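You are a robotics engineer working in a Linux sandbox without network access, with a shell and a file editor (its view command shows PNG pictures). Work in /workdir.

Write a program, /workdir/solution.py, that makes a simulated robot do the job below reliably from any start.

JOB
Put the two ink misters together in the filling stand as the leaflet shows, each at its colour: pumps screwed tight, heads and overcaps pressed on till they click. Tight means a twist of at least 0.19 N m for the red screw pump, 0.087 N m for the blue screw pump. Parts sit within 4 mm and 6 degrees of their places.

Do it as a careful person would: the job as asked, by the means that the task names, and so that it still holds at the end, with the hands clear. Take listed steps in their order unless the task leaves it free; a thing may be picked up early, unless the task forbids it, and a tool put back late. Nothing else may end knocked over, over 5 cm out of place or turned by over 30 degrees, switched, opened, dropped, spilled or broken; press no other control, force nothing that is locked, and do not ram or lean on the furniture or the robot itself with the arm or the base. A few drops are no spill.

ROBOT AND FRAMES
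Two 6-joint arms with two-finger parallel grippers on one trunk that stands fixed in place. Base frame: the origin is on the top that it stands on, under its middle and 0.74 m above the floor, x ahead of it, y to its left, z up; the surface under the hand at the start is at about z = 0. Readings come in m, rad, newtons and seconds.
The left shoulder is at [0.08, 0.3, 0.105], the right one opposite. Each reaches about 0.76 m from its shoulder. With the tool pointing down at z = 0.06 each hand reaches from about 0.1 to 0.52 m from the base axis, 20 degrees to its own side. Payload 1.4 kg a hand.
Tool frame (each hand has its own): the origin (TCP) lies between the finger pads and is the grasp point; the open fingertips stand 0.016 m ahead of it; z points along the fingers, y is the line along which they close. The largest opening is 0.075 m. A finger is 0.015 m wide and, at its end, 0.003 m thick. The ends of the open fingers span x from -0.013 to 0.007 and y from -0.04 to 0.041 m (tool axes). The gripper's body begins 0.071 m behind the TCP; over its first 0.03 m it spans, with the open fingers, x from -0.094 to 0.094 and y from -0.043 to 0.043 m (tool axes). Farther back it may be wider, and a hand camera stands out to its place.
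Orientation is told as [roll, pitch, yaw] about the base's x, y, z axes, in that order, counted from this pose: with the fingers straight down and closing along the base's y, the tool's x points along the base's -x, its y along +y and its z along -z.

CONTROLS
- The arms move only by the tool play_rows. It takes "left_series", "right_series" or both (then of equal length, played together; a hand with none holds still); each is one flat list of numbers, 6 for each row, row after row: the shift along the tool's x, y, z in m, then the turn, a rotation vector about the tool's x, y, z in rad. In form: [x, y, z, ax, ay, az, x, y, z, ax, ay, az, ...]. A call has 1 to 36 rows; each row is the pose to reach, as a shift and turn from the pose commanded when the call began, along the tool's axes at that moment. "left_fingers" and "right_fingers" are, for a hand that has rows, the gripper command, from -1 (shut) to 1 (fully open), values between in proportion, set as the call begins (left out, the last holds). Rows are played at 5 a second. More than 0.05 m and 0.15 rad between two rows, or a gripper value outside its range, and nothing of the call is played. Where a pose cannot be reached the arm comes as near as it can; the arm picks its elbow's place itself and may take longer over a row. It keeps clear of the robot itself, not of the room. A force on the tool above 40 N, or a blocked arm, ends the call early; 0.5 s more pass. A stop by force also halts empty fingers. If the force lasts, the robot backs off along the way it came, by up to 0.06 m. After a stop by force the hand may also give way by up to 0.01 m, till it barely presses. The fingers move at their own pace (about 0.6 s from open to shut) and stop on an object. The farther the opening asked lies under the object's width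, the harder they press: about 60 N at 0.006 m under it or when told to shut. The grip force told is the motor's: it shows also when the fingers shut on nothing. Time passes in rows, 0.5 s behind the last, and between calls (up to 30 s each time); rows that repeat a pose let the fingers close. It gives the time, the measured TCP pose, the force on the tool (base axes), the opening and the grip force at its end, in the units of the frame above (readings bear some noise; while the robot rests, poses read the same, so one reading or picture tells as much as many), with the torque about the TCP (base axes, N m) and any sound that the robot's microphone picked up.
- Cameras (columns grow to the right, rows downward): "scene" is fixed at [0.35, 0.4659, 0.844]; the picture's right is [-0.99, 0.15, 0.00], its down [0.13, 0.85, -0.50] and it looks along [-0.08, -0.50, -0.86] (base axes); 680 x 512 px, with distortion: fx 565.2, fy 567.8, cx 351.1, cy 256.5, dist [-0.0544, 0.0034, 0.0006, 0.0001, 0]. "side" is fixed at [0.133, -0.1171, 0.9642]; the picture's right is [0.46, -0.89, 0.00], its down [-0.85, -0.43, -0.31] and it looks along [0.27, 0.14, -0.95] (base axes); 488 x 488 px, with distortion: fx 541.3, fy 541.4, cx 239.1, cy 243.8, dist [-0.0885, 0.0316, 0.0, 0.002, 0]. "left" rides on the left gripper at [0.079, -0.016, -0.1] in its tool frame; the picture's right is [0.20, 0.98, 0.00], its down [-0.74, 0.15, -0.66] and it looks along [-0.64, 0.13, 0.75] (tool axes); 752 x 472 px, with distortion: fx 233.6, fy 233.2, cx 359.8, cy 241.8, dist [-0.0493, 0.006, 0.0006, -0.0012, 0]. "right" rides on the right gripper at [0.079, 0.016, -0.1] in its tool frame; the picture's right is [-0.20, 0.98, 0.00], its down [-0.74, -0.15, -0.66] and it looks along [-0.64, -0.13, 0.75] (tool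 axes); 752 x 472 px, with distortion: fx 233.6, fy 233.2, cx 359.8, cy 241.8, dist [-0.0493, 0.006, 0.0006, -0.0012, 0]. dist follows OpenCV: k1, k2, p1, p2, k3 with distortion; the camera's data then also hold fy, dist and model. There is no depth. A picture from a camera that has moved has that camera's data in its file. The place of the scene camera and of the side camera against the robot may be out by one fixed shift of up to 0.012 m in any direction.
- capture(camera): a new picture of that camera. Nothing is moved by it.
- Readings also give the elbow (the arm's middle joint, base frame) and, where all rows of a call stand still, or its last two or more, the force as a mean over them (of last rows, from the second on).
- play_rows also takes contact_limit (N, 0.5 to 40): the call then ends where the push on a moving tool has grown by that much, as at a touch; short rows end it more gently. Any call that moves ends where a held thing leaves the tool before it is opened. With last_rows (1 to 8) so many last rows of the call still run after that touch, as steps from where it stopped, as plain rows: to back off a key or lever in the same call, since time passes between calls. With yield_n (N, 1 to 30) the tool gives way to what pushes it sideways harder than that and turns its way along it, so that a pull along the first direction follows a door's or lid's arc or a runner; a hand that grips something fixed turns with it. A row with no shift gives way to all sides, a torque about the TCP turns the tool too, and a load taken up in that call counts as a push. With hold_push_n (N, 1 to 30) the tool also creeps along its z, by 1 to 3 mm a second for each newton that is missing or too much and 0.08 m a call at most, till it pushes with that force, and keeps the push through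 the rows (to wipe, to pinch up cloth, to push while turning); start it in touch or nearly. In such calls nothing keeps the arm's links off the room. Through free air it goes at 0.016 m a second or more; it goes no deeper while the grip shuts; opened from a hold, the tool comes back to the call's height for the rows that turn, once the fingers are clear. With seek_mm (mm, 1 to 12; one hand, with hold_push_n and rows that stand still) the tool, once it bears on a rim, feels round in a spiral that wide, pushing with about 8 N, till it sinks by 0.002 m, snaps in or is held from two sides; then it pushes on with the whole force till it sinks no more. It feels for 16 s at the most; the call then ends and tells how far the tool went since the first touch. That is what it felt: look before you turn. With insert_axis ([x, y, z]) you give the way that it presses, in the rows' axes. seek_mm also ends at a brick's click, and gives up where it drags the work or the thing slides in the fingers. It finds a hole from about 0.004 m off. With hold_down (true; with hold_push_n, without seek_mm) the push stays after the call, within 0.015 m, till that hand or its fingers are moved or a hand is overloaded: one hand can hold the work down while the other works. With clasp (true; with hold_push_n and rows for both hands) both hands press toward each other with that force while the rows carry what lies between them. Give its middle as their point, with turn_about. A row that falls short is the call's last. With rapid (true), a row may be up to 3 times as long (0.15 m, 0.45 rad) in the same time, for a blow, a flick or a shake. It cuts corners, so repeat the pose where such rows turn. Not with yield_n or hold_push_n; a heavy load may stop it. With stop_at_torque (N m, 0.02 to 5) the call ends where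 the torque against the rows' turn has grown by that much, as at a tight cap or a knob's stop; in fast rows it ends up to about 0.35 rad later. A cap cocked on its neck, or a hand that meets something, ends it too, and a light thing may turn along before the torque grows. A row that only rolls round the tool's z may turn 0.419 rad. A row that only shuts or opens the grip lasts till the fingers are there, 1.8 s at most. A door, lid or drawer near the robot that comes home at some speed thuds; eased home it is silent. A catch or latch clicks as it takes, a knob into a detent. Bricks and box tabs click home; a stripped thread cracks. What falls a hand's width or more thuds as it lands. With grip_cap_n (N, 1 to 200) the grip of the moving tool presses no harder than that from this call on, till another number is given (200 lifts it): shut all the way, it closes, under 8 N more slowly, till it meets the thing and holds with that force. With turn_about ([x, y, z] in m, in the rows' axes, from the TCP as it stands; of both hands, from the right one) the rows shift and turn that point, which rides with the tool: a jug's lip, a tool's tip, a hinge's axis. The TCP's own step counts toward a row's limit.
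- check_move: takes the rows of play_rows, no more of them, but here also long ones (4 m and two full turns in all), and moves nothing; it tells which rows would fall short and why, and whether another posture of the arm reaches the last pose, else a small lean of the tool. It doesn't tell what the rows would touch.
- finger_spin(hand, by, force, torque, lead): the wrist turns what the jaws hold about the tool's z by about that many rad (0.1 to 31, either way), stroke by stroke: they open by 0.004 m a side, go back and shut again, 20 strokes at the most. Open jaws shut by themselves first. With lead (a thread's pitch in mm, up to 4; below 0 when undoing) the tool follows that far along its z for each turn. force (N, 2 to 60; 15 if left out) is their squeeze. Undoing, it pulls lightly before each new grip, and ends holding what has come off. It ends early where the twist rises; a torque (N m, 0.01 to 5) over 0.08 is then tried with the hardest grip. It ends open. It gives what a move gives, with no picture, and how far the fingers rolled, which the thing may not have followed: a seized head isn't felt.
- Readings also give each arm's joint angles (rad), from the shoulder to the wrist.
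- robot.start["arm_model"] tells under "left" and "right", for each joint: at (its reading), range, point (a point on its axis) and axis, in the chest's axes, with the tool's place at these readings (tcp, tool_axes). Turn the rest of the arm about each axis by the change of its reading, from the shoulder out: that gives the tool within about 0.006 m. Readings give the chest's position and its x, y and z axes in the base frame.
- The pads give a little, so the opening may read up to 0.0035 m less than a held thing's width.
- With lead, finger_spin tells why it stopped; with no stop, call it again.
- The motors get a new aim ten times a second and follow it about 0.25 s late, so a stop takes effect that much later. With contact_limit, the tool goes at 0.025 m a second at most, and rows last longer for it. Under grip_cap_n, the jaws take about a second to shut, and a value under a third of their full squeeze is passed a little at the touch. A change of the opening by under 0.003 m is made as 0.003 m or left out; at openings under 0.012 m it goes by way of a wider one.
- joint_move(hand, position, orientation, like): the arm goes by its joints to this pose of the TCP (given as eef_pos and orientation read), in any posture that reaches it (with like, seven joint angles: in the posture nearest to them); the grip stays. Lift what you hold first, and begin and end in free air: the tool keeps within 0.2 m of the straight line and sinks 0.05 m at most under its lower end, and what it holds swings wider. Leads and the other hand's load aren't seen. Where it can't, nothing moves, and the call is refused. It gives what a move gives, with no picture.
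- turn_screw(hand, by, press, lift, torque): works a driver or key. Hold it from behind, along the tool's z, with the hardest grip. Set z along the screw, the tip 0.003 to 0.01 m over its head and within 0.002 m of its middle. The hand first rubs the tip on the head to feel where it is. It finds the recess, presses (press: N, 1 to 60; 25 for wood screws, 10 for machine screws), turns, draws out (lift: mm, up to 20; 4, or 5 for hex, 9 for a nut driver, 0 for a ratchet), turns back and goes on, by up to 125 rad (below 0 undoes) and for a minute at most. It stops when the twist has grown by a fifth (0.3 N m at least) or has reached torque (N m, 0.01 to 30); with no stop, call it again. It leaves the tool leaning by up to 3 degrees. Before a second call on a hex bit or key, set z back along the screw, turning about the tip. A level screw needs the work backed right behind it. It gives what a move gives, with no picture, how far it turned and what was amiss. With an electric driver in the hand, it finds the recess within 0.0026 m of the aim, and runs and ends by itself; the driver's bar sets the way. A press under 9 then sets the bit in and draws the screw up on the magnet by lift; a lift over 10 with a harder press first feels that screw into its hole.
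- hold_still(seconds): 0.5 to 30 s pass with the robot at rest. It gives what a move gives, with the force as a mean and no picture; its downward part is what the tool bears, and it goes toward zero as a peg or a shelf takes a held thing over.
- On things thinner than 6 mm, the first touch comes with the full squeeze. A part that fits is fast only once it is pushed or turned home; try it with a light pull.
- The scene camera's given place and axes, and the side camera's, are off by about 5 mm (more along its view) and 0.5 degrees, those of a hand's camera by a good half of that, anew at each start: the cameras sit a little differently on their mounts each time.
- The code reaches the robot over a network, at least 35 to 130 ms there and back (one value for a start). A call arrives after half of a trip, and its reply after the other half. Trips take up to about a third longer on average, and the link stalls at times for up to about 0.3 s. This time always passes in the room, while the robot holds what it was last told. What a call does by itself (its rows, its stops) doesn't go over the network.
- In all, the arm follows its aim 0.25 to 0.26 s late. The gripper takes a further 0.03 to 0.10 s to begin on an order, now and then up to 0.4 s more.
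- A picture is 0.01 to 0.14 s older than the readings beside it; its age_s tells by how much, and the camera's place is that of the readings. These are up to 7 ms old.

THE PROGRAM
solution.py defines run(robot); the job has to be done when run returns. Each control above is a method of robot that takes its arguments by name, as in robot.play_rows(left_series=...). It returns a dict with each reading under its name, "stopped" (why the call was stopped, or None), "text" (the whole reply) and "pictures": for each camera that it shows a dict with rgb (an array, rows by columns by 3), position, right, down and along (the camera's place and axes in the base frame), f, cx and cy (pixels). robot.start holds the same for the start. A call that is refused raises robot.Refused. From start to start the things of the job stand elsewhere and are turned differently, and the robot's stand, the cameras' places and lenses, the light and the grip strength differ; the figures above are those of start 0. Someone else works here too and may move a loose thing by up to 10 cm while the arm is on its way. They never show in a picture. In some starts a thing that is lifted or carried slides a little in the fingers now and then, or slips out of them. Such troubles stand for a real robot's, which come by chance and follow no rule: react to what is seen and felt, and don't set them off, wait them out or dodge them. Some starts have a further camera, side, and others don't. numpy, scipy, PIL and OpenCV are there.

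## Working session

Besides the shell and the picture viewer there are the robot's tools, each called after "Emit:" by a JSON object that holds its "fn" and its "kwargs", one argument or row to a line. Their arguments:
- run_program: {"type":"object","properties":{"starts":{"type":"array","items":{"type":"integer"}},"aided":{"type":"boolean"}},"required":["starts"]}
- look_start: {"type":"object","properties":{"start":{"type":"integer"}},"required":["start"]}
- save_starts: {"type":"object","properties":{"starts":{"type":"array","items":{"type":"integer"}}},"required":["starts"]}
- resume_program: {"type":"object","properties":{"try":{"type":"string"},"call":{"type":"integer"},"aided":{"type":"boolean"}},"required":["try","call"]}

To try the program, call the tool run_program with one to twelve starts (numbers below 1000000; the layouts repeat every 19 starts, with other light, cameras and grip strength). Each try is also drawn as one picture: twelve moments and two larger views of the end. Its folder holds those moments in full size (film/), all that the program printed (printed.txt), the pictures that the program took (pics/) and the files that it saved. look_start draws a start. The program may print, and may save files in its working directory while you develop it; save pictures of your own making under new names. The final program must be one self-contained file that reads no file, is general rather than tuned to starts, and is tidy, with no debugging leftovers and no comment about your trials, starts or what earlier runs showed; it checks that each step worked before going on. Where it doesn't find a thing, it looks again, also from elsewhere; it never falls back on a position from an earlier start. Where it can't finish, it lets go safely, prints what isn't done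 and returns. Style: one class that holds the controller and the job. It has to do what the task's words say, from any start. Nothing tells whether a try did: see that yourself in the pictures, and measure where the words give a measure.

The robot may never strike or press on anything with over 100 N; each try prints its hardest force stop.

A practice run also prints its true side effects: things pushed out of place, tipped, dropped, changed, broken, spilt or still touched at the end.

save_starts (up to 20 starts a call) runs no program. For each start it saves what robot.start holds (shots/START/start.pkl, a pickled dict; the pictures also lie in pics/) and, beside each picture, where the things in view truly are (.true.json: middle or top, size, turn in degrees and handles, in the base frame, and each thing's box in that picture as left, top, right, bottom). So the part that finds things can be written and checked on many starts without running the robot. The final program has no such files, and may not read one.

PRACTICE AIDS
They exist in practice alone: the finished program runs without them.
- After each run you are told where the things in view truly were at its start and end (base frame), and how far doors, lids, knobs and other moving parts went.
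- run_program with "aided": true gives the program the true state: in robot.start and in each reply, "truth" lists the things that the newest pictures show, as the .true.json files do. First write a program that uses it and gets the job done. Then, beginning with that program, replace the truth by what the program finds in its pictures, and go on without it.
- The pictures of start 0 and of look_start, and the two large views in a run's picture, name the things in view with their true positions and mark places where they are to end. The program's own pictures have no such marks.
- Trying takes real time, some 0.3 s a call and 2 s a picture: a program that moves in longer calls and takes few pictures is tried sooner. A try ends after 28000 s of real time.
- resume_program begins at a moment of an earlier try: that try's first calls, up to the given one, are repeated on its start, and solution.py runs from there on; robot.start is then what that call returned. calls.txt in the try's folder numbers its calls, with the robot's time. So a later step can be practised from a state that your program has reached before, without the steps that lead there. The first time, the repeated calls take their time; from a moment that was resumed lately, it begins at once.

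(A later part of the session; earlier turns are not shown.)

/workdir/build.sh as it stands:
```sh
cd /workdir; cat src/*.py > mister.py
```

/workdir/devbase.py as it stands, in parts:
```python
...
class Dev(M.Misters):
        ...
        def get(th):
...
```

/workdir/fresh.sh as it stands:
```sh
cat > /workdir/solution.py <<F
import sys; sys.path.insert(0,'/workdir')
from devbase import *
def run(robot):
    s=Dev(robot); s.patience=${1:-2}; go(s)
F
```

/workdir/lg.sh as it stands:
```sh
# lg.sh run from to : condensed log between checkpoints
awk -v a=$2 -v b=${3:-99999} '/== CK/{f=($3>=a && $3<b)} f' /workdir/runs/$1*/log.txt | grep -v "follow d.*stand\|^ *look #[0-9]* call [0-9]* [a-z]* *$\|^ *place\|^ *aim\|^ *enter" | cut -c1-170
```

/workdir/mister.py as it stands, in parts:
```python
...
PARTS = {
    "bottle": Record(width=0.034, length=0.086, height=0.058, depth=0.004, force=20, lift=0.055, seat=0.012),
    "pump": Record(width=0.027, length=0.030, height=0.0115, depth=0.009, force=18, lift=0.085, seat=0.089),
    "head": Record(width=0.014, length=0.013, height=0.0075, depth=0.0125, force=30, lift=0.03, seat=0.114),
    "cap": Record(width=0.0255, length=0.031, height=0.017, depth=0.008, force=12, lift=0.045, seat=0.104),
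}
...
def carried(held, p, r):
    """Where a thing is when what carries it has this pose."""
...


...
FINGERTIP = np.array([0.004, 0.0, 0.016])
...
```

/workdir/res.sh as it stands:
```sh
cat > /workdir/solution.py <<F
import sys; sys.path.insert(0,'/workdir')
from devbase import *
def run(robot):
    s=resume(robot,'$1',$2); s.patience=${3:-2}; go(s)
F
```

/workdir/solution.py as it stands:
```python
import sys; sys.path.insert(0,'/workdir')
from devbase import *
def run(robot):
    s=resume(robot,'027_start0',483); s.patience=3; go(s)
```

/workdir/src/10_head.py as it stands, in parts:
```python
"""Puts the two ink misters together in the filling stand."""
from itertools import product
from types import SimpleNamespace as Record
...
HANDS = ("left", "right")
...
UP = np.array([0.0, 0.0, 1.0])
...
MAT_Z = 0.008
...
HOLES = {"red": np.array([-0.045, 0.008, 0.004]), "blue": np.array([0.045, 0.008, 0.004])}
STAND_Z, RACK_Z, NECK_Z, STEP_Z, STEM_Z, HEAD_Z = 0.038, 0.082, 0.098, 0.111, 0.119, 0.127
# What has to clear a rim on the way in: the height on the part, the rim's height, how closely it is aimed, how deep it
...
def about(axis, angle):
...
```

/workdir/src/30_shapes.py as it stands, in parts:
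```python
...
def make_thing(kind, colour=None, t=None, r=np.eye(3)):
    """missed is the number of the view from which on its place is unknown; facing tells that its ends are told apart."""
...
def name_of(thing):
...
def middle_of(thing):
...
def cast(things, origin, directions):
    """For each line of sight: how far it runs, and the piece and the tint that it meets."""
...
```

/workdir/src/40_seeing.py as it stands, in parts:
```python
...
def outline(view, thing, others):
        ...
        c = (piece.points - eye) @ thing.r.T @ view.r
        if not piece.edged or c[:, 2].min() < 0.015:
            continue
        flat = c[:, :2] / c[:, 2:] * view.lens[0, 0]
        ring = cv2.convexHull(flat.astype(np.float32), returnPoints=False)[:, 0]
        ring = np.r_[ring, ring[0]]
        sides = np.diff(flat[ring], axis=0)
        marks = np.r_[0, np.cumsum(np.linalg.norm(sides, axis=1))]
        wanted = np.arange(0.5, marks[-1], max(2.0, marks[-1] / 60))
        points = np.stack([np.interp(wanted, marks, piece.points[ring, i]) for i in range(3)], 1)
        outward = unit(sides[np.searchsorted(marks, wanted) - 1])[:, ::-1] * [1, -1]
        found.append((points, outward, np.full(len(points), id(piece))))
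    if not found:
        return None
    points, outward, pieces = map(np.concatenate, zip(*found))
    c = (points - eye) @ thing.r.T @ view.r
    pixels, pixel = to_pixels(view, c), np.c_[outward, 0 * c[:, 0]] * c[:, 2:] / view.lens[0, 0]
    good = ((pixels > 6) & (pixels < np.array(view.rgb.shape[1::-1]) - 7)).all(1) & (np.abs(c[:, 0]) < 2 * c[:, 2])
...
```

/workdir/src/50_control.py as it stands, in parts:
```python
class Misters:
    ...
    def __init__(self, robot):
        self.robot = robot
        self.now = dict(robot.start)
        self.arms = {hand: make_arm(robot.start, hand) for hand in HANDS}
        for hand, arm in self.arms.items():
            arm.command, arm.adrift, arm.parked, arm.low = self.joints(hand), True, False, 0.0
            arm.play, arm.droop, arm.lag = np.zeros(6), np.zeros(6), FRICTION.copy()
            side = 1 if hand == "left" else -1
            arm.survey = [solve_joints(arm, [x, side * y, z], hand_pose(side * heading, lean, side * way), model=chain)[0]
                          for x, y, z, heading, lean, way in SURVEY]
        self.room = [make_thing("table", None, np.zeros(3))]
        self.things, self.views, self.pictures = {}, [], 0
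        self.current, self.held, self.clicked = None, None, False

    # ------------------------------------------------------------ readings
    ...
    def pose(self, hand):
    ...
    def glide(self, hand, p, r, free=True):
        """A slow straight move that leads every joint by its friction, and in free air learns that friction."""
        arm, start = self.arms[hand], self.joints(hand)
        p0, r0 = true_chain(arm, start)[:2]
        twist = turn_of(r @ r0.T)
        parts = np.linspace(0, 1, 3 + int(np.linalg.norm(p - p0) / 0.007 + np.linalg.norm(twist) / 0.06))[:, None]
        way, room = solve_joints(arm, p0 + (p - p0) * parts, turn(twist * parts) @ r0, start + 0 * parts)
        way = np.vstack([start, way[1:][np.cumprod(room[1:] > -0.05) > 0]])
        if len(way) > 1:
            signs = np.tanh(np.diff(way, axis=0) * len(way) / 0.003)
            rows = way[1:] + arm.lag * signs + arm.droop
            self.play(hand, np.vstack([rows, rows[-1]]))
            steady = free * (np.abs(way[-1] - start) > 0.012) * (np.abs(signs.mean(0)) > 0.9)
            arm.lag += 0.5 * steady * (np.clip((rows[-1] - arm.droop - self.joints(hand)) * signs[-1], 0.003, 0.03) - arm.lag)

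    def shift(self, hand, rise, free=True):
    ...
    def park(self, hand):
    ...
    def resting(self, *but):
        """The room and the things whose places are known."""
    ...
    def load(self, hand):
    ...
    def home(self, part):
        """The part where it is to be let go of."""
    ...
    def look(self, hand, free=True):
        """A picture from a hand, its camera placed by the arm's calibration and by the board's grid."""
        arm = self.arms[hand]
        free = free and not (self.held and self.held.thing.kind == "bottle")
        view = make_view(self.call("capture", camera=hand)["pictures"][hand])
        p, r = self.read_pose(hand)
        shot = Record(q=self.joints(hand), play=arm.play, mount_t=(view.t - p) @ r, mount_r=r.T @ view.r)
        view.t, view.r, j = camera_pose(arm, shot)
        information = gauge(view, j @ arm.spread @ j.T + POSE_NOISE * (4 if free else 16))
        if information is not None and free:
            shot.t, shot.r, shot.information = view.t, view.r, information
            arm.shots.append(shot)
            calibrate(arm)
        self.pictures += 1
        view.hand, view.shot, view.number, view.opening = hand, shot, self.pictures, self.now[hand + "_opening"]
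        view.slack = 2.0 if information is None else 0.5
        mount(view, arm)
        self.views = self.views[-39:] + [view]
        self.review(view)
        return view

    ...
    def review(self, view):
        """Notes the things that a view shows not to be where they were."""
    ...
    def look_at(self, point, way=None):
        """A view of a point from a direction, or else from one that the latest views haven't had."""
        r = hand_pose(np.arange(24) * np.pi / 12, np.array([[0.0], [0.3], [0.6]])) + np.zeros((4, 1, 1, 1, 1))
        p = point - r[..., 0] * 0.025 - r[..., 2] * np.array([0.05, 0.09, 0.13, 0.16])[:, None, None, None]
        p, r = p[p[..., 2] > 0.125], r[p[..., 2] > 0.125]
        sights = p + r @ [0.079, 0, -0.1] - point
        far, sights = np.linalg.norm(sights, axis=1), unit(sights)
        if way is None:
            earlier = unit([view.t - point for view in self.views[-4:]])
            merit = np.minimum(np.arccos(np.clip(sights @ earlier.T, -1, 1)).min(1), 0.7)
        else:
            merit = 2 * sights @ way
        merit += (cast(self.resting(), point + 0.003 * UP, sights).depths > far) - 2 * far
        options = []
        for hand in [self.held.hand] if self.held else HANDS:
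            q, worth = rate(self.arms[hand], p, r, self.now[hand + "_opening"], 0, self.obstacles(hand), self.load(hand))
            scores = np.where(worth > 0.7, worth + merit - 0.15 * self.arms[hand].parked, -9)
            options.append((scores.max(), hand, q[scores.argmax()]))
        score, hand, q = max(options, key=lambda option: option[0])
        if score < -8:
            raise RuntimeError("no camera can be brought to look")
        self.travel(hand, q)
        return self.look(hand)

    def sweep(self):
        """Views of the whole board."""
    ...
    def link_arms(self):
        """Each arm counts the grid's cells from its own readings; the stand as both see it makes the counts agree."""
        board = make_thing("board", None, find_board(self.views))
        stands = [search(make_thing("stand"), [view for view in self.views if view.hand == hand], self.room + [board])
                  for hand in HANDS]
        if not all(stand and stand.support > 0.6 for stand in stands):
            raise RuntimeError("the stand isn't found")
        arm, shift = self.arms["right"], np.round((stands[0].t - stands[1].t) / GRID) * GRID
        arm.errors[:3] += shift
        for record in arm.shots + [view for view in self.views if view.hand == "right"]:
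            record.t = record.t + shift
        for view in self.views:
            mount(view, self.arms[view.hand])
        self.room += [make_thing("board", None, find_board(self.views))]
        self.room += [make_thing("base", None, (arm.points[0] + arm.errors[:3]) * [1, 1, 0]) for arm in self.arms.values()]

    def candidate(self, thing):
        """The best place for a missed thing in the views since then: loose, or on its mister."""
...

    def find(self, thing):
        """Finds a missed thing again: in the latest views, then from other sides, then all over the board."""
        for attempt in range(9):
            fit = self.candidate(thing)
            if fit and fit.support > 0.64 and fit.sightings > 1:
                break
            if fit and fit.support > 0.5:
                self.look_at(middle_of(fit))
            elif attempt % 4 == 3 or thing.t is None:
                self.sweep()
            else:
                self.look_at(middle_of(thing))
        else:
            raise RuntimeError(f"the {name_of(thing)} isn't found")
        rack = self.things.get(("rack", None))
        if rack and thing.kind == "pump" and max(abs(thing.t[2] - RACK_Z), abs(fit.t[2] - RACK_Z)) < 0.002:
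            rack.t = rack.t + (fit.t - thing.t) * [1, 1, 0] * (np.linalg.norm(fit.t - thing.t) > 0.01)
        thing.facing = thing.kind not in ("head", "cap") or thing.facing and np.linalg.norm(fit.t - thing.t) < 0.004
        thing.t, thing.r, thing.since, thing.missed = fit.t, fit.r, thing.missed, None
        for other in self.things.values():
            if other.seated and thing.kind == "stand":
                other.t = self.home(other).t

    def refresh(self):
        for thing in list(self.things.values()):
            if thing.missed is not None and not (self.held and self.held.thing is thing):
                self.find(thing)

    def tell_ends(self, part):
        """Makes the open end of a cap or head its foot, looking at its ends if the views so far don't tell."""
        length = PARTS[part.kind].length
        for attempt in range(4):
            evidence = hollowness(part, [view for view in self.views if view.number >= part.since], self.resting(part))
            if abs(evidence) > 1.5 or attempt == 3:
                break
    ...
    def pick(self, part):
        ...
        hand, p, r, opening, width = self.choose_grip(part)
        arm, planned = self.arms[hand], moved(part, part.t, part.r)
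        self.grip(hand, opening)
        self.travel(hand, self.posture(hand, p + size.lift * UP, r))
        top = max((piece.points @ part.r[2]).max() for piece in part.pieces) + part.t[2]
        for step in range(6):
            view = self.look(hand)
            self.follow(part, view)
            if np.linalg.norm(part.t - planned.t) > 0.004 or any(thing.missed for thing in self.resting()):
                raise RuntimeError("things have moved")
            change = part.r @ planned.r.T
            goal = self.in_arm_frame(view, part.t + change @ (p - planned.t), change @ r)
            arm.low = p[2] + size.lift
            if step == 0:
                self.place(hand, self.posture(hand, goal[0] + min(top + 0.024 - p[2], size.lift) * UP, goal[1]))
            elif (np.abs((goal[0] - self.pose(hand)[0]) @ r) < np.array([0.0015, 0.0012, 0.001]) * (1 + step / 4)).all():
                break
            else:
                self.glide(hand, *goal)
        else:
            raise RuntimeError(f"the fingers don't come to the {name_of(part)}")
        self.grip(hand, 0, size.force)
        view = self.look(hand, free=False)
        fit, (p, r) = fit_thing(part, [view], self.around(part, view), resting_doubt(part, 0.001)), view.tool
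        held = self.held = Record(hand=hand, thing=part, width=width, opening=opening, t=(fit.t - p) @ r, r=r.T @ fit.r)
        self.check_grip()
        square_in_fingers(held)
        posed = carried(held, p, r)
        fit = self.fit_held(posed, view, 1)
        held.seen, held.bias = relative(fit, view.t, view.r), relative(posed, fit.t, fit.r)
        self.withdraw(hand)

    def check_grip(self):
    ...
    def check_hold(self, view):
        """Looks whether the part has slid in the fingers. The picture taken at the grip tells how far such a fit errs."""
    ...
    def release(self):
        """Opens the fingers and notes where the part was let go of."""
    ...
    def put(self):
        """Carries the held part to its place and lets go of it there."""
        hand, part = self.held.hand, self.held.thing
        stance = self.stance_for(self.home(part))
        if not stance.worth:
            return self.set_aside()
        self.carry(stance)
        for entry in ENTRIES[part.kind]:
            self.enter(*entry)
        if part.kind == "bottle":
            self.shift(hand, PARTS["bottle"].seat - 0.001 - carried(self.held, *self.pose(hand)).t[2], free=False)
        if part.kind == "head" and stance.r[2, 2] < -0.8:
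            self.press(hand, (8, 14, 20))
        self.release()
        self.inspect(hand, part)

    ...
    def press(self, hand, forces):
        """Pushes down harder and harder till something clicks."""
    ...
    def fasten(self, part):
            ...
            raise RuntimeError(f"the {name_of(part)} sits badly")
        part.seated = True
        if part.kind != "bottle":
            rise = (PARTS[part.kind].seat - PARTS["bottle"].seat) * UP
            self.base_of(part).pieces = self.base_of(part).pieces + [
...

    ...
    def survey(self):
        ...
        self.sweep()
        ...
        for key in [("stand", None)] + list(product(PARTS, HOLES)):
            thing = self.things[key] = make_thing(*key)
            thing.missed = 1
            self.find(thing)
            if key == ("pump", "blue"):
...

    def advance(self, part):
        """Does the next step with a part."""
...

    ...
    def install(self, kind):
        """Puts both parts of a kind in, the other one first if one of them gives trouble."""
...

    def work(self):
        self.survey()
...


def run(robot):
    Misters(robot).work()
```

```bash
cd /workdir && sh lg.sh 030 0 | tail -120
```

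```text
   hold SLID [ 1.5  0.2 -0.3] [-0.1  0.2  0. ] sup 0.74 /49 red cap [267.2  65.2 149.5] t1.1 TRUE [268.7  65.  149.5] t2 y163
   follow d [-0.5 -0.4  0. ] sup 0.70 red bottle [265.4  64.6  12. ] t0.1 TRUE [266.2  64.2  12. ] t0 y-111
   glide 530 err [-0.  -0.2 -2.7] p [256.5  66.6 149.6] l80 F [-0.3  0.   0.9] Mz -0.02 op 24.8 g7
   hold sup 0.72 /45 red cap [265.9  65.  133.1] t1.5 TRUE [266.4  65.1 133.5] t1 y163
   follow d [0. 0. 0.] sup 0.65 0.63 red bottle [265.4  64.6  12. ] t0.1 TRUE [266.2  64.2  12. ] t0 y-111
  swing 533 left [17.9  0.2 12.1] 0.01307 p [256.7  64.8 139.3] l79 F [0.4 0.6 0.9] Mz 0.03 op 24.8 g8
  hold sup 0.75 /41 red cap [265.9  64.1 119.6] t1.5 TRUE [266.7  63.  119.5] t2 y163
   hold sup 0.72 /42 red cap [265.6  63.9 119.5] t1.6 TRUE [266.7  63.  119.5] t2 y163
   follow d [ 0.4 -0.3  0. ] sup 0.73 red bottle [265.8  64.4  12.1] t0.1 TRUE [266.2  64.2  12. ] t0 y-111
   hold sup 0.66 0.69 0.68 0.36 0.42 /44 red cap [266.2  64.9 117.4] t1.2 TRUE [266.4  65.1 117.5] t1 y163
   follow d [-0.2  0.1  0. ] sup 0.75 red bottle [265.6  64.4  12.1] t0.2 TRUE [266.2  64.2  12. ] t0 y-111
  swing 538 left [18.6  0.5 12.2] 0.01437 p [258.1  64.  125.2] l80 F [0.1 0.9 2. ] Mz -0.03 op 24.8 g8
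  hold sup 0.81 /34 red cap [267.3  62.9 104.8] t1.2 TRUE [267.7  62.  105.5] t2 y163
 release
  grip 540 left 0.0415 p [257.5  63.3 123.3] l80 F [0.3 0.5 0.4] Mz -0.02 op 42.0 g0
  glide 541 err [-0.4  0.9  1.4] p [257.1  64.2 168.5] l80 F [ 0.3 -0.5 -2.3] Mz -0.02 op 42.0 g0
 follow d [0. 0. 0.] sup 0.60 0.61 red bottle [265.6  64.4  12.1] t0.2 TRUE [266.2  64.2  12. ] t0 y-112
 inspect sup 0.90/50 red cap [265.9  64.4 105.5] t0.1 TRUE [266.2  64.2 105.5] t0 y165 
== CK 542 t=1391 real 116 red cap
press_home red_cap
 grip 543 left 0 20 p [256.4  63.9 170. ] l80 F [ 0.   0.1 -0.8] Mz 0.0 op 0.0 g0
 fly 544 left . p [265.2  64.7 183.4] l21 F [-1.6  0.4 -1.8] Mz 0.03 op 0.0 g0
  follow d [0.2 0.3 0. ] sup 0.87 red bottle [265.8  64.8  12.1] t0.1 TRUE [266.2  64.2  12. ] t0 y-112
  glide 546 err [-0.9 -0.9 -0.2] p [262.8  66.  158.7] l22 F [ 2.6 -0.9  0.8] Mz -0.02 op 0.0 g0
  follow d [-0.  0.  0.] sup 0.89 red bottle [265.8  64.8  12.1] t0.1 TRUE [266.2  64.2  12. ] t0 y-112
 swing 551 left [ 4.  0. 16.] 0.01029 p [266.   65.5 153.6] l21 F [-2.8  0.7  4.5] Mz -0.01 op 0.0 g0
 push 552 left . 10 p [264.6  66.5 152.3] l21 F [-1.3  0.5 11. ] Mz 0.02 op 0.0 g0
  [553 play_rows] None ['heard: snap']
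 push 553 left . 16 p [264.9  68.2 150.8] l20 F [ 0.1  0.4 18.2] Mz 0.03 op 0.0 g0
 push 554 left . 0 p [264.7  66.1 153. ] l21 F [-0.7  0.8  0.9] Mz -0.03 op 0.0 g0
 glide 555 err [ 0.4 -0.5 -1.2] p [265.   65.6 181.7] l21 F [-1.   1.  -1.2] Mz 0.03 op 0.0 g0
 grip 556 left 0.05 p [264.8  65.3 181. ] l20 F [-0.6  2.  -2.1] Mz 0.02 op 49.6 g0
 follow d [ 0.1 -0.2  0. ] sup 0.87 red bottle [265.9  64.6  12.1] t0.1 TRUE [267.2  64.2  12. ] t0 y-112
 inspect sup 0.85/46 red cap [266.   64.6 104.6] t0.1 TRUE [267.2  64.2 104.5] t0 y165 
== CK 557 t=1431 real 137 blue cap
tell_ends blue_cap
== CK 557 t=1431 real 137 blue cap
pick blue_cap
 grip 558 left 0.047 p [265.5  63.9 182.4] l20 F [-0.4  0.7 -1.5] Mz -0.02 op 46.4 g0
 fly 559 left . p [470.2   8.3  83.3] l40 F [-1.6  1.1 -0.1] Mz -0.01 op 46.4 g0
 follow d [-0.6  0.   0. ] sup 0.88 blue cap [482.9  -4.7  21. ] t90.0 TRUE [483.2  -4.5  21. ] t90 y166
 glide 561 err [2.2 0.3 1.1] p [471.3   4.7  58.3] l40 F [0.4 0.8 0.9] Mz 0.02 op 46.4 g0
 look #121 call 565 left UNGAUGED 
 follow d [-0.  -0.7  0. ] sup 0.85 blue cap [482.9  -5.4  21. ] t90.0 TRUE [483.2  -4.5  21. ] t90 y166
 glide 566 err [-2.2  1.1 -1.9] p [466.9   4.6  25.2] l40 F [-0.9  1.   2.9] Mz 0.04 op 46.4 g0
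 look #122 call 567 left  ['stand']
 follow d [-0.1 -0.2  0. ] sup 0.80 blue cap [482.7  -5.5  21. ] t90.0 TRUE [483.2  -4.5  21. ] t90 y166
!!  things have moved
recover
 push 568 left . 0 p [466.8   4.4  24.9] l40 F [-0.6  1.   1. ] Mz 0.0 op 46.4 g0
 grip 569 left 0.0464 p [466.9   4.4  25.6] l40 F [-0.4 -1.5 -0.3] Mz 0.01 op 46.4 g0
 glide 570 err [-0.4  0.3  0.1] p [466.4   4.7  72.2] l40 F [-3.8  2.  -1.1] Mz 0.04 op 46.4 g0
== CK 570 t=1498 real 203 blue cap
look_at [309.4  35.2  33.9]
 fly 571 left . p [324.3  85.  155.8] l35 F [ 2.8 -0.3  0.1] Mz -0.02 op 46.4 g0
look_at [309.4  35.2  33.9]
 fly 573 left . p [305.8  33.8 127.6] l17 F [ 0.6 -0.5  1. ] Mz -0.06 op 46.4 g0
found stand [310.5  53.    8. ] t0.0 TRUE [310.5  53.    8. ] t0 y-3
pick blue_cap
 grip 575 left 0.039 p [305.7  34.3 126.7] l17 F [-0.3  0.4  0.1] Mz -0.05 op 38.4 g0
 fly 576 left . p [466.1   4.3  86.3] l41 F [0.  1.  0.9] Mz 0.03 op 38.4 g0
 follow d [ 0.1  0.6 -0. ] sup 0.87 blue cap [482.8  -4.9  21. ] t90.0 TRUE [483.5  -4.7  21. ] t90 y166
 glide 578 err [ 0.  -1.5  3.8] p [469.6   3.1  61.6] l41 F [-0.4  0.8  1. ] Mz 0.02 op 38.4 g0
 follow d [-0.2 -0.2  0. ] sup 0.83 blue cap [482.6  -5.2  21. ] t90.0 TRUE [483.5  -4.7  21. ] t90 y166
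 glide 583 err [-0.1  1.5 -0.2] p [468.8   4.5  27. ] l40 F [1.1 0.4 1.3] Mz -0.03 op 38.4 g0
 look #127 call 584 left UNGAUGED ['stand']
 follow d [ 0.2 -0.6  0. ] sup 0.74 blue cap [482.8  -5.8  21. ] t90.0 TRUE [483.5  -4.7  21. ] t90 y166
!!  things have moved
recover
 push 585 left . 0 p [469.8   5.4  26.9] l40 F [-0.1 -0.4 -0.6] Mz -0.03 op 38.4 g0
 grip 586 left 0.0384 p [469.8   5.4  26.9] l40 F [ 0.   0.3 -0.6] Mz 0.05 op 38.4 g0
 glide 587 err [-0.  -0.4 -3.6] p [469.7   5.   68.5] l40 F [-4.6  1.5 -0.5] Mz 0.0 op 38.4 g0
== CK 587 t=1576 real 278 blue cap
look_at [309.5  35.   33.9]
 fly 588 left . p [307.1  36.3 120.4] l16 F [ 2.8 -1.8  2. ] Mz -0.02 op 38.4 g0
look_at [309.5  35.   33.9]
 fly 590 left . p [305.5  34.7 133. ] l17 F [ 1.7  0.  -0.5] Mz -0.06 op 38.4 g0
found stand [310.5  52.9   8. ] t0.0 TRUE [310.5  52.9   8. ] t0 y-3
pick blue_cap
 grip 592 left 0.039 p [304.7  34.  130.8] l17 F [-0.4  0.8  1.2] Mz -0.02 op 38.4 g0
 fly 593 left . p [467.2   2.3  78.7] l41 F [-3.2  1.7 -0.6] Mz 0.0 op 38.4 g0
 follow d [-0.   0.8 -0. ] sup 0.86 blue cap [482.8  -5.   21. ] t90.0 TRUE [483.5  -4.8  21. ] t90 y166
 glide 595 err [-0.   0.4  0.5] p [468.2   3.6  58.5] l40 F [ 2.3 -1.6  0.8] Mz 0.05 op 38.4 g0
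 follow d [-0.  -0.2  0. ] sup 0.85 blue cap [482.8  -5.2  21. ] t90.0 TRUE [483.5  -4.8  21. ] t90 y166
 glide 600 err [ 0.4 -1.9  4.1] p [470.4   2.7  31.5] l40 F [-0.2  0.3  1.1] Mz 0.03 op 38.4 g0
 follow d [0. 0. 0.] sup 0.75 blue cap [482.8  -5.1  21. ] t90.0 TRUE [483.5  -4.8  21. ] t90 y166
 glide 602 err [-0.7 -2.5  2.3] p [468.6   1.6  29.2] l40 F [ 4.  -2.   0.4] Mz -0.05 op 38.4 g0
 look #133 call 603 left  ['stand']
 follow d [ 0. -0.  0.] sup 0.80 blue cap [482.8  -5.1  21. ] t90.0 TRUE [483.5  -4.8  21. ] t90 y166
!!  things have moved
Traceback (most recent call last):
  File "/workdir/devbase.py", line 64, in advance
    try: super().advance(part)
         ~~~~~~~~~~~~~~~^^^^^^
  File "/workdir/mister.py", line 1533, in advance
    self.pick(part)
    ~~~~~~~~~^^^^^^
  File "/workdir/devbase.py", line 96, in f
    try: r=base(s,*a,**k)
           ~~~~^^^^^^^^^^
  File "/workdir/mister.py", line 1243, in pick
    raise RuntimeError("things have moved")
RuntimeError: things have moved

During handling of the above exception, another exception occurred:

Traceback (most recent call last):
  File "/workdir/devbase.py", line 110, in go
    try: s.work()
         ~~~~~~^^
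  File "/workdir/mister.py", line 1574, in work
    self.install(kind)
    ~~~~~~~~~~~~^^^^^^
  File "/workdir/mister.py", line 1559, in install
    self.advance(self.current)
    ~~~~~~~~~~~~^^^^^^^^^^^^^^
  File "/workdir/devbase.py", line 65, in advance
    except RuntimeError as e: s.say('!! ',e); s.errs.append('%d:%s'%(s.n,e)); assert len(s.errs)<s.patience,'patience'; raise
                                                                                     ^^^^^^^^^^^^^^^^^^^^^^
AssertionError: patience
```

```bash
cd /workdir && python3 - <<'E'
import re
def sub(path,a,b,n=1):
    s=open(path).read(); assert s.count(a)>=1,(path,a); open(path,'w').write(s.replace(a,b,n))
sub('src/40_seeing.py',"""        wanted = np.arange(0.5, marks[-1], max(2.0, marks[-1] / 60))
""","""        if cv2.contourArea(flat[ring].astype(np.float32)) < 1.4 * marks[-1]:
            continue
        wanted = np.arange(0.5, marks[-1], max(2.0, marks[-1] / 60, min(marks[-1] / 200, 6)))
""".replace(", min(marks[-1] / 200, 6)",""))
C='src/50_control.py'
sub(C,"""        self.review(view)
        return view""","""        if information is not None and view.t[2] > 0.14:
            self.review(view)
        return view""")
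sub(C,"""            if np.linalg.norm(part.t - planned.t) > 0.004 or any(thing.missed for thing in self.resting()):
""","""            if np.linalg.norm(part.t - planned.t) > 0.004 or step < 2 and any(thing.missed for thing in self.resting()):
""")
sub(C,"""            view = self.look(hand, free=False)
            self.check_hold(view)
            posed = carried(self.held, *view.tool)
            if self.clicked or""","""            self.check_grip()
            posed = carried(self.held, *self.look(hand, free=False).tool)
            if self.clicked or""")
sub(C,"""            self.shift(hand, PARTS["bottle"].seat - 0.001 - carried(self.held, *self.pose(hand)).t[2], free=False)
""","""            self.shift(hand, PARTS["bottle"].seat - 0.001 - carried(self.held, *self.pose(hand)).t[2], free=False)
            self.press(hand, [3])
""")
E
sh build.sh; sh res.sh 030_start0 557 3
```

```text
(no output)
```

Emit:
{"fn": "resume_program", "kwargs": {
  "try": "030_start0",
  "call": 557,
  "aided": true
}}

```text
start 0: the program ran to its end; ended at 1811 s after 106 calls; force stops 0; side effects: none; picture: runs/031_start0/film.png
truly, at the start (base frame, m): filling stand middle [0.315, 0.053, 0.023], turned -2.0 degrees; red spray bottle middle [0.323, -0.105, 0.051], turned 79.0 degrees; blue spray bottle middle [0.385, 0.134, 0.051], turned -104.0 degrees; red screw pump middle [0.425, -0.173, 0.066], turned -90.0 degrees; red spray head middle [0.349, -0.038, 0.015], turned -115.0 degrees; red overcap middle [0.366, 0.292, 0.021], turned -88.0 degrees; blue screw pump middle [0.425, -0.107, 0.066], turned -90.0 degrees; blue spray head middle [0.287, 0.266, 0.015], turned 109.0 degrees; blue overcap middle [0.473, -0.001, 0.021], turned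 166.0 degrees; pump rack middle [0.425, -0.14, 0.045], turned -90.0 degrees; mister project board middle [0.355, 0.1, 0.004], turned -90.0 degrees; mister leaflet middle [0.629, 0.09, 0.133], turned -91.0 degrees; folded teal t-shirt middle [0.326, -0.704, 0.01], turned -91.0 degrees; folded teal t-shirt middle [0.321, -0.709, 0.03], turned -89.0 degrees
truly, at the end (base frame, m): filling stand middle [0.315, 0.053, 0.023], turned -3.0 degrees; red spray bottle middle [0.272, 0.064, 0.055], turned -112.0 degrees; blue spray bottle middle [0.362, 0.057, 0.055], turned -56.0 degrees; red screw pump middle [0.272, 0.064, 0.072], turned 121.0 degrees; red overcap middle [0.272, 0.064, 0.12], turned 165.0 degrees; blue screw pump middle [0.362, 0.057, 0.072], turned -1.0 degrees; blue overcap middle [0.362, 0.057, 0.12], turned 96.0 degrees; pump rack middle [0.425, -0.14, 0.045], turned -90.0 degrees; mister project board middle [0.355, 0.1, 0.004], turned -90.0 degrees; folded teal t-shirt middle [0.321, -0.709, 0.03], turned -89.0 degrees; folded teal t-shirt middle [0.326, -0.704, 0.01], turned -91.0 degrees
calls 663 t 1810 574:the fingers don't come to the blue cap; 589:things have moved
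```

```bash
cd /workdir && sh lg.sh 031 0 | tail -120
```

```text
== CK 557 t=1431 real 0 blue cap
pick blue_cap
 grip 558 left 0.047 p [265.5  63.8 182.4] l20 F [-1.6  1.3 -0.9] Mz 0.01 op 46.4 g0
 fly 559 left . p [471.1   7.2  83.8] l40 F [ 0.  -0.6  1.3] Mz 0.04 op 46.4 g0
 follow d [-0.5 -0.   0. ] sup 0.88 blue cap [482.9  -4.7  21. ] t90.0 TRUE [483.2  -4.5  21. ] t90 y166
 glide 561 err [1.9 1.1 0.1] p [471.    5.1  57.7] l40 F [-0.4  0.1  1.2] Mz 0.02 op 46.4 g0
 follow d [-0.1 -0.2  0. ] sup 0.87 blue cap [482.8  -4.9  21. ] t90.0 TRUE [483.2  -4.5  21. ] t90 y166
 glide 566 err [-1.  0.  3.] p [468.5   4.   30.1] l40 F [0.4 0.  1.5] Mz 0.01 op 46.4 g0
 follow d [-0.1 -0.3  0. ] sup 0.78 blue cap [482.7  -5.2  21. ] t90.0 TRUE [483.2  -4.5  21. ] t90 y166
 glide 568 err [-0.3 -1.   3.3] p [469.5   3.3  30.4] l40 F [-2.5  1.  -0.2] Mz 0.01 op 46.4 g0
 follow d [ 0. -0. -0.] sup 0.76 blue cap [482.7  -5.3  21. ] t90.0 TRUE [483.2  -4.5  21. ] t90 y166
 glide 570 err [ 0.1 -0.3  3.3] p [469.7   3.5  30.5] l40 F [-1.7  0.3 -0.4] Mz 0.02 op 46.4 g0
 follow d [-0.  -0.3  0. ] sup 0.82 blue cap [482.7  -5.5  21. ] t90.0 TRUE [483.2  -4.5  21. ] t90 y166
 glide 572 err [-0.1  0.2  3.1] p [469.4   3.9  30.2] l40 F [-4.4  0.7 -0.3] Mz 0.02 op 46.4 g0
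 follow d [ 0.1 -0.2  0. ] sup 0.77 blue cap [482.8  -5.7  21. ] t90.0 TRUE [483.2  -4.5  21. ] t90 y166
 glide 574 err [-0.6 -0.   0.4] p [469.    3.9  27.4] l40 F [-1.2  0.9  1. ] Mz 0.02 op 46.4 g0
!!  the fingers don't come to the blue cap
recover
 push 575 left . 0 p [468.4   4.7  25.4] l40 F [ 3.  -0.6  0.4] Mz 0.02 op 46.4 g0
 grip 576 left 0.0464 p [468.5   4.7  25.4] l40 F [ 2.6 -0.6  1.2] Mz -0.04 op 46.4 g0
 glide 577 err [-0.7 -0.6 -1.1] p [467.8   4.1  71.1] l40 F [-2.6  1.1 -1.3] Mz 0.0 op 46.4 g0
== CK 577 t=1503 real 69 blue cap
pick blue_cap
 grip 578 left 0.039 p [467.4   4.4  75.3] l40 F [-4.1  1.6 -1.1] Mz 0.0 op 38.4 g0
 fly 579 left . p [468.6   3.   85.7] l40 F [0.8 0.8 1. ] Mz 0.02 op 38.4 g0
 follow d [-0.   0.5 -0. ] sup 0.88 blue cap [482.7  -5.2  21. ] t90.0 TRUE [483.2  -4.5  21. ] t90 y166
 glide 581 err [0.2 0.6 1.9] p [468.6   4.1  59.5] l40 F [-0.4 -0.4  1.9] Mz 0.01 op 38.4 g0
 look #127 call 585 left UNGAUGED 
 follow d [ 0.7  2.3 -0. ] sup 0.77 blue cap [483.4  -2.9  21. ] t90.0 TRUE [465.4 -12.8  20. ] t90 y76
 glide 586 err [-1.2  0.1 -0.7] p [468.9   6.6  26.4] l40 F [-1.8  0.7  0. ] Mz 0.03 op 38.4 g0
 follow d [-0.   0.9 -0. ] sup 0.70 blue cap [483.4  -2.   21. ] t90.0 TRUE [465.4 -12.8  20. ] t90 y76
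 glide 588 err [-1.2 -1.6 -0.4] p [469.    6.5  26.7] l40 F [ 1.8 -1.4 -0.5] Mz 0.04 op 38.4 g0
 follow d [ 0.1  0.4 -0. ] sup 0.71 blue cap [483.5  -1.6  21. ] t90.0 TRUE [465.4 -12.8  20. ] t90 y76
!!  things have moved
recover
 push 590 left . 0 p [468.3   5.4  27. ] l40 F [ 0.1  0.4 -0.1] Mz -0.04 op 38.4 g0
 grip 591 left 0.0384 p [468.3   5.4  27.1] l40 F [ 0.6 -0.4 -0.1] Mz 0.01 op 38.4 g0
 glide 592 err [ 1.  -0.4  1.7] p [469.3   5.   73.9] l40 F [-4.   2.4 -0.7] Mz -0.01 op 38.4 g0
== CK 592 t=1570 real 126 blue cap
pick blue_cap
 grip 593 left 0.047 p [467.8   4.   74.5] l40 F [-4.6  2.6 -1.1] Mz 0.0 op 46.4 g0
 fly 594 left . p [473.3   5.2  81. ] l41 F [-3.7  1.2 -0.9] Mz 0.01 op 46.4 g0
 follow d [ 0.1  0.3 -0. ] sup 0.87 blue cap [483.6  -1.3  21. ] t90.0 TRUE [465.4 -12.8  20. ] t90 y76
 glide 596 err [ 1.2 -1.4  1.2] p [471.2   5.9  59.5] l40 F [ 5.6 -0.8  0.6] Mz 0.01 op 46.4 g0
 look #131 call 598 left UNGAUGED 
 follow d [-0.1 -0.9  0. ] sup 0.84 blue cap [483.5  -2.2  21. ] t90.0 TRUE [465.4 -12.8  20. ] t90 y76
 glide 599 err [-1.9  1.1 -1.9] p [468.    8.   25.2] l40 F [ 4.2 -0.8  2.8] Mz -0.02 op 46.4 g0
 follow d [-0.   0.4 -0. ] sup 0.77 blue cap [483.5  -1.8  21. ] t90.0 TRUE [465.4 -12.8  20. ] t90 y76
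 glide 601 err [-0.6  2.3 -3.2] p [469.    9.2  24.3] l40 F [-3.   1.1 -1. ] Mz 0.03 op 46.4 g0
 follow d [ 0.1  0.2 -0. ] sup 0.77 blue cap [483.6  -1.6  21. ] t90.0 TRUE [465.4 -12.8  20. ] t90 y76
 grip 603 left 0 12 p [468.7   7.7  25.5] l40 F [-4.   1.1  0.3] Mz 0.01 op 30.8 g11
 look #134 call 604 left UNGAUGED 
 glide 605 err [ 0.7 -0.6  2.5] p [469.5   7.1  74.6] l40 F [-5.2  1.3 -1.3] Mz 0.03 op 30.8 g11
== CK 605 t=1622 real 182 blue cap
put
 set_aside
  fly 607 left . p [315.4 158.1  80.8] l11 F [-0.9 -0.2  1.1] Mz 0.0 op 30.8 g11
  hold sup 0.81 /45 blue cap [300.  158.7  73.4] t89.1 TRUE [316.4 142.7  72.7] t89 y91
  glide 609 err [-1.5  0.7 -3.9] p [316.2 163.1  43.6] l10 F [ 0.1 -0.1  1.7] Mz -0.02 op 30.8 g11
  hold sup 0.85 /42 blue cap [301.5 162.5  41.1] t89.7 TRUE [317.4 146.7  41. ] t90 y91
  glide 612 err [-3.1  0.2  0.6] p [314.9 162.6  28.7] l10 F [0.1 1.5 5.7] Mz 0.03 op 30.8 g11
  release
   grip 613 left 0.039 p [315.  163.4  28.9] l10 F [-0.8  0.6  0.5] Mz 0.01 op 38.8 g0
   glide 614 err [1.5 0.6 2.8] p [316.5 163.9  75.3] l10 F [-0.1 -0.1 -1.2] Mz 0.0 op 38.8 g0
  follow d [-0.2 -3.6 -0. ] sup 0.89 blue cap [298.3 159.   21. ] t90.0 TRUE [314.2 143.7  20. ] t90 y90
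== CK 615 t=1676 real 258 blue cap
pick blue_cap
 grip 616 left 0.0415 p [316.4 163.7  76.6] l10 F [-0.5 -0.8 -0.9] Mz 0.03 op 41.6 g0
 fly 617 left . p [317.8 157.8  81.5] l9 F [0.1 1.1 1.2] Mz -0.03 op 41.6 g0
 follow d [-0.3 -0.2 -0. ] sup 0.92 blue cap [298.  158.8  21. ] t90.0 TRUE [314.2 143.7  20. ] t90 y90
 glide 619 err [-0.8  1.1 -1.4] p [314.7 159.6  56.2] l11 F [0.7 0.  0.2] Mz 0.04 op 41.6 g0
 follow d [-0.   0.1 -0. ] sup 0.89 blue cap [298.  158.9  21. ] t90.0 TRUE [314.2 143.7  20. ] t90 y90
 glide 622 err [-0.2  0.3 -0.5] p [315.7 158.9  28.7] l10 F [0.  0.4 0. ] Mz 0.02 op 41.6 g0
 follow d [-0.  -0.2 -0. ] sup 0.78 blue cap [298.  158.7  21. ] t90.0 TRUE [314.2 143.7  20. ] t90 y90
 grip 624 left 0 12 p [315.6 159.1  28.2] l10 F [0.2 0.2 4.2] Mz -0.02 op 25.2 g9
 glide 626 err [ 0.6 -0.3 -0.5] p [316.2 158.8  73.4] l10 F [-0.5 -0.3 -1. ] Mz 0.0 op 25.2 g9
== CK 626 t=1701 real 279 blue cap
put
 fly 627 left . p [353.6  65.1 172.6] l80 F [ 0.5 -0.1  1.2] Mz 0.06 op 25.2 g9
   look #142 call 628 left UNGAUGED 
   hold sup 0.69 /51 blue cap [356.   58.9 155.2] t0.4 TRUE [356.2  57.2 155.5] t0 y96
   follow d [1.7 0.5 0. ] sup 0.69 blue bottle [358.1  59.8  12.1] t0.1 TRUE [357.2  59.2  12. ] t0 y-57
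   glide 629 err [-0.9 -0.7 -2.9] p [354.3  65.4 147.5] l80 F [-0.1  1.   0.9] Mz -0.02 op 25.2 g9
   look #143 call 633 left UNGAUGED 
   hold SLID [ 1.1 -0.3 -0.2] [ 0.1  0.1 -0.2] sup 0.63 0.66 0.63 0.29 0.23 /42 blue cap [356.6  60.7 131.8] t0.8 TRUE [356.2  59.9 132.5] t1 y96
   follow d [-0.8 -0.1  0. ] sup 0.70 blue bottle [357.3  59.7  12.1] t0.1 TRUE [357.2  59.2  12. ] t0 y-57
  swing 634 left [17.1 -0.2  9.5] 0.01181 p [355.8  66.1 136. ] l79 F [-0.7  0.5  0.3] Mz -0.04 op 25.2 g9
   hold sup 0.57 0.60 0.63 0.32 0.33 /41 blue cap [357.   59.6 117.1] t1.6 TRUE [358.2  58.9 117.5] t1 y96
   follow d [-0.8 -0.3  0. ] sup 0.73 blue bottle [356.5  59.4  12.1] t0.2 TRUE [357.2  59.2  12. ] t0 y-57
   look #146 call 640 left UNGAUGED 
   hold sup 0.58 0.54 0.55 0.29 0.29 /42 blue cap [356.5  58.6 118.6] t1.2 TRUE [356.2  57.9 118.5] t1 y96
   follow d [0. 0. 0.] sup 0.65 0.65 blue bottle [356.5  59.4  12.1] t0.2 TRUE [357.2  59.2  12. ] t0 y-57
  swing 641 left [17.2 -0.1  9.5] 0.01556 p [356.2  64.6 123.5] l79 F [-1.2  0.2  1.8] Mz 0.05 op 25.2 g8
  look #147 call 642 left UNGAUGED 
 release
  grip 643 left 0.0415 p [356.9  65.3 120.7] l79 F [-0.4  0.8  0.8] Mz 0.01 op 41.2 g0
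  glide 644 err [ 0.5  1.1 -0.3] p [357.3  66.3 166.1] l79 F [ 0.  -0.9 -1.4] Mz 0.0 op 41.2 g0
 look #148 call 645 left UNGAUGED 
 follow d [0.8 0.1 0. ] sup 0.71 blue bottle [357.3  59.5  12.2] t0.2 TRUE [356.2  57.2  12. ] t0 y-56
 inspect sup 0.85/50 blue cap [357.6  59.3 105.4] t0.1 TRUE [356.2  57.2 105.5] t0 y96 
== CK 645 t=1762 real 339 blue cap
press_home blue_cap
 grip 646 left 0 20 p [357.4  66.4 166.1] l79 F [ 0.2 -1.7 -0.4] Mz 0.02 op 0.0 g4
 fly 647 left . p [357.7  59.4 184.9] l21 F [-2.1  1.2 -2.3] Mz 0.02 op 0.0 g4
  follow d [-1.5 -1.7  0. ] sup 0.64 0.65 blue bottle [355.8  57.7  12.2] t0.2 TRUE [356.2  57.2  12. ] t0 y-56
  glide 649 err [ 2.3 -0.1 -1.3] p [355.5  59.7 157.3] l22 F [ 2.3 -1.6  0.8] Mz -0.03 op 0.0 g3
  follow d [-0. -0.  0.] sup 0.67 blue bottle [355.7  57.7  12.2] t0.2 TRUE [356.2  57.2  12. ] t0 y-56
 swing 654 left [ 4.  0. 16.] 0.01134 p [355.7  58.4 154. ] l22 F [-1.2  0.6  1.3] Mz -0.01 op 0.0 g4
 push 655 left . 10 p [354.1  57.8 152.3] l21 F [ 0.5 -0.2 12.8] Mz -0.03 op 0.0 g4
 push 656 left . 16 p [353.   59.8 150.7] l21 F [-0.3  0.7 18.7] Mz -0.01 op 0.0 g4
  [657 play_rows] None ['heard: snap']
 push 657 left . 22 p [351.8  61.8 147.1] l20 F [ 0.1 -0.2 21.9] Mz 0.01 op 0.0 g4
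 push 658 left . 0 p [355.1  58.6 153.4] l22 F [-1.7  0.7 -2.1] Mz -0.03 op 0.0 g4
 glide 659 err [ 1.2 -0.3 -0.1] p [356.3  58.3 182.7] l22 F [-1.9  1.2 -1.6] Mz 0.02 op 0.0 g3
 grip 660 left 0.05 p [356.1  58.5 182.7] l22 F [-2.4  0.8 -1.5] Mz -0.03 op 50.4 g0
 follow d [0.3 0.1 0. ] sup 0.66 blue bottle [356.   57.8  12.2] t0.2 TRUE [357.2  57.2  12. ] t0 y-56
 inspect sup 0.85/46 blue cap [356.2  57.5 104.5] t0.0 TRUE [357.2  57.2 104.5] t0 y96 
fly 662 left . p [257.6 357.7 168.1] l5 F [1.4 0.2 0.7] Mz 0.02 op 50.4 g0
fly 663 right . p [ 256.  -357.7  166.8] l1 F [-0.2  0.6  0.3] Mz 0.02 op 42.4 g0
```

View /workdir/runs/031_start0/film.png

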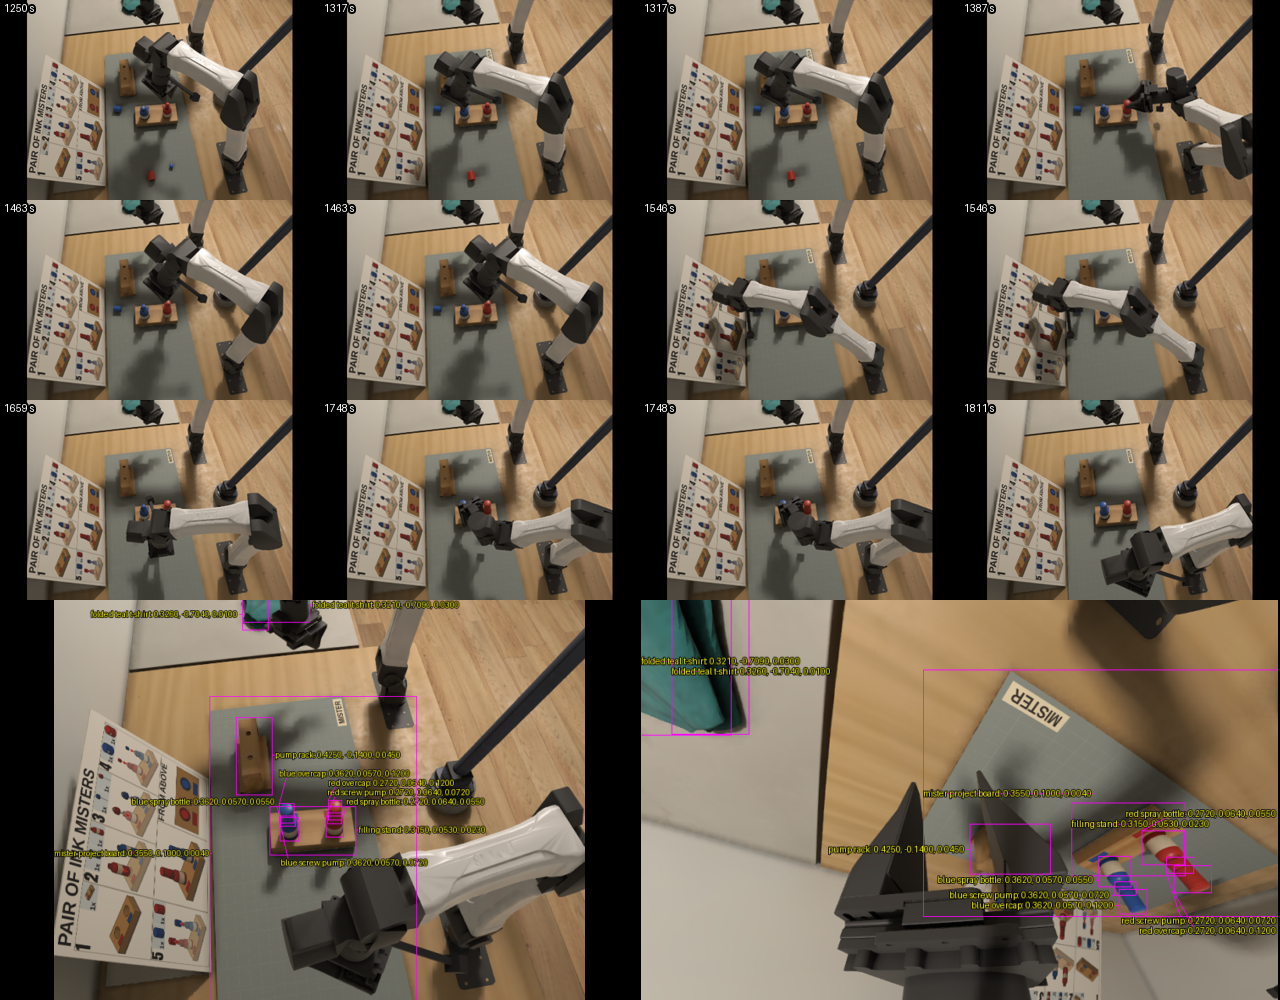

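```bash
cd /workdir && cat > ed.py <<'E'
def sub(path,a,b,n=1):
    s=open(path).read(); assert s.count(a)>=1,(path,a); open(path,'w').write(s.replace(a,b,n))
def between(path,a,b,new):
    s=open(path).read(); i=s.index(a); j=s.index(b,i) if b else len(s); open(path,'w').write(s[:i]+new+s[j:])
H,V,S,E,P,C=['/workdir/src/'+n for n in ('10_head.py','20_view.py','30_shapes.py','40_seeing.py','45_planning.py','50_control.py')]
E
python3 - <<'X'
from ed import *
sub(C,"""            rows = way[1:] + arm.lag * signs + arm.droop
""","""            leads = np.maximum(arm.lag, free * signs[0] * (arm.command - arm.droop - start))
            rows = way[1:] + leads * signs + arm.droop
""")
between(C,"    def find(self, thing):","    def refresh(self):",'''    def find(self, thing):
        """Finds a missed thing again: in the latest views, then from other sides, then all over the board."""
        for attempt in range(12):
            fit = self.candidate(thing)
            if fit and fit.support > 0.64 and fit.sightings > 1:
                break
            likely = fit if fit and fit.support > 0.5 else thing
            if attempt % 4 == 3 or likely.t is None:
                thing.missed = self.pictures + 1
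                self.sweep()
            else:
                self.look_at(middle_of(likely))
        else:
            raise RuntimeError(f"the {name_of(thing)} isn't found")
        thing.facing = thing.kind not in ("head", "cap") or thing.facing and np.linalg.norm(fit.t - thing.t) < 0.004
        thing.t, thing.r, thing.since, thing.missed = fit.t, fit.r, thing.missed, None
        if thing.kind == "pump":
            self.place_rack()
        for other in self.things.values():
            if other.seated and thing.kind == "stand":
                other.t = self.home(other).t

    def place_rack(self):
        """The rack stands under the pumps that hang in it."""
        hanging = [pump for pump in self.resting() if pump.kind == "pump" and pump.missed is None
                   and abs(pump.t[2] - RACK_Z) < 0.002 and pump.r[2, 2] > 0.99]
        if len(hanging) == 2:
            x, y, _ = hanging[1].t - hanging[0].t
            self.things.setdefault(("rack", None), make_thing("rack")).r = about(2, np.arctan2(y, x))
        rack = self.things.get(("rack", None))
        if rack and hanging:
            rack.t = np.mean([pump.t - rack.r @ HOOKS[pump.colour] for pump in hanging], 0) * [1, 1, 0] + MAT_Z * UP

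''')
sub(H,"STAND_Z, RACK_Z",'''HOOKS = {"red": np.array([-0.033, 0, 0]), "blue": np.array([0.033, 0, 0])}
STAND_Z, RACK_Z''')
sub(C,"p, r = p[p[..., 2] > 0.125], r[p[..., 2] > 0.125]","p, r = p[p[..., 2] > 0.135], r[p[..., 2] > 0.135]")
sub(C,"""        self.things, self.views, self.pictures = {}, [], 0
""","""        self.things, self.views, self.pictures = {}, [], 0
        self.undone = [f"{colour} {kind}" for kind, colour in product(PARTS, HOLES)]
""")
sub(C,"""        part.seated = True
""","""        part.seated = True
        self.undone.remove(name_of(part))
""")
between(C,"        self.sweep()\n        self.link_arms()","    def advance(self",'''        for attempt in range(3):
            self.views = []
            self.sweep()
            if self.link_arms():
                break
        else:
            raise RuntimeError("the stand isn't found")
        for key in [("stand", None)] + list(product(PARTS, HOLES)):
            self.things[key] = make_thing(*key)
        self.refresh()

''')
sub(C,"""            raise RuntimeError("the stand isn't found")
        arm, shift""","""            return False
        arm, shift""")
sub(C,"""* [1, 1, 0]) for arm in self.arms.values()]
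""","""* [1, 1, 0]) for arm in self.arms.values()]
        return True
""")
sub(C,"""            self.things[key] = make_thing(*key)
""","""            self.things[key] = make_thing(*key)
            self.things[key].missed = 1
""")
between(C,"    def work(self):","def run(robot)",'''    def let_go(self):
        """Lowers what is still held onto whatever is under it, and opens the fingers."""
        hand = self.held.hand
        p, r = self.pose(hand)
        points = np.vstack([self.load(hand), FINGERTIP]) @ r.T + p
        self.arms[hand].low = p[2]
        self.shift(hand, -min(cast(self.resting(), point, -UP[None]).depths[0] for point in points), free=False)
        self.release()

    def retire(self):
        """Leaves the hands empty and clear of the work."""
        for step in (self.recover, self.set_aside, self.let_go, self.release):
            if self.held or step == self.recover:
                with suppress(RuntimeError):
                    step()
        for hand in HANDS * 2:
            if not self.arms[hand].parked:
                with suppress(RuntimeError):
                    self.park(hand)

    def work(self):
        try:
            self.survey()
            for kind in PARTS:
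                self.install(kind)
            print("Both misters are put together.")
        except RuntimeError as trouble:
            print(f"Stopped, since {trouble}. Not done: {', '.join(self.undone)}.")
        self.retire()


''')
sub(H,"from itertools","from contextlib import suppress\nfrom itertools")
X
sh build.sh; python3 -c "import mister"; sh fresh.sh 7
```

```text
(no output)
```

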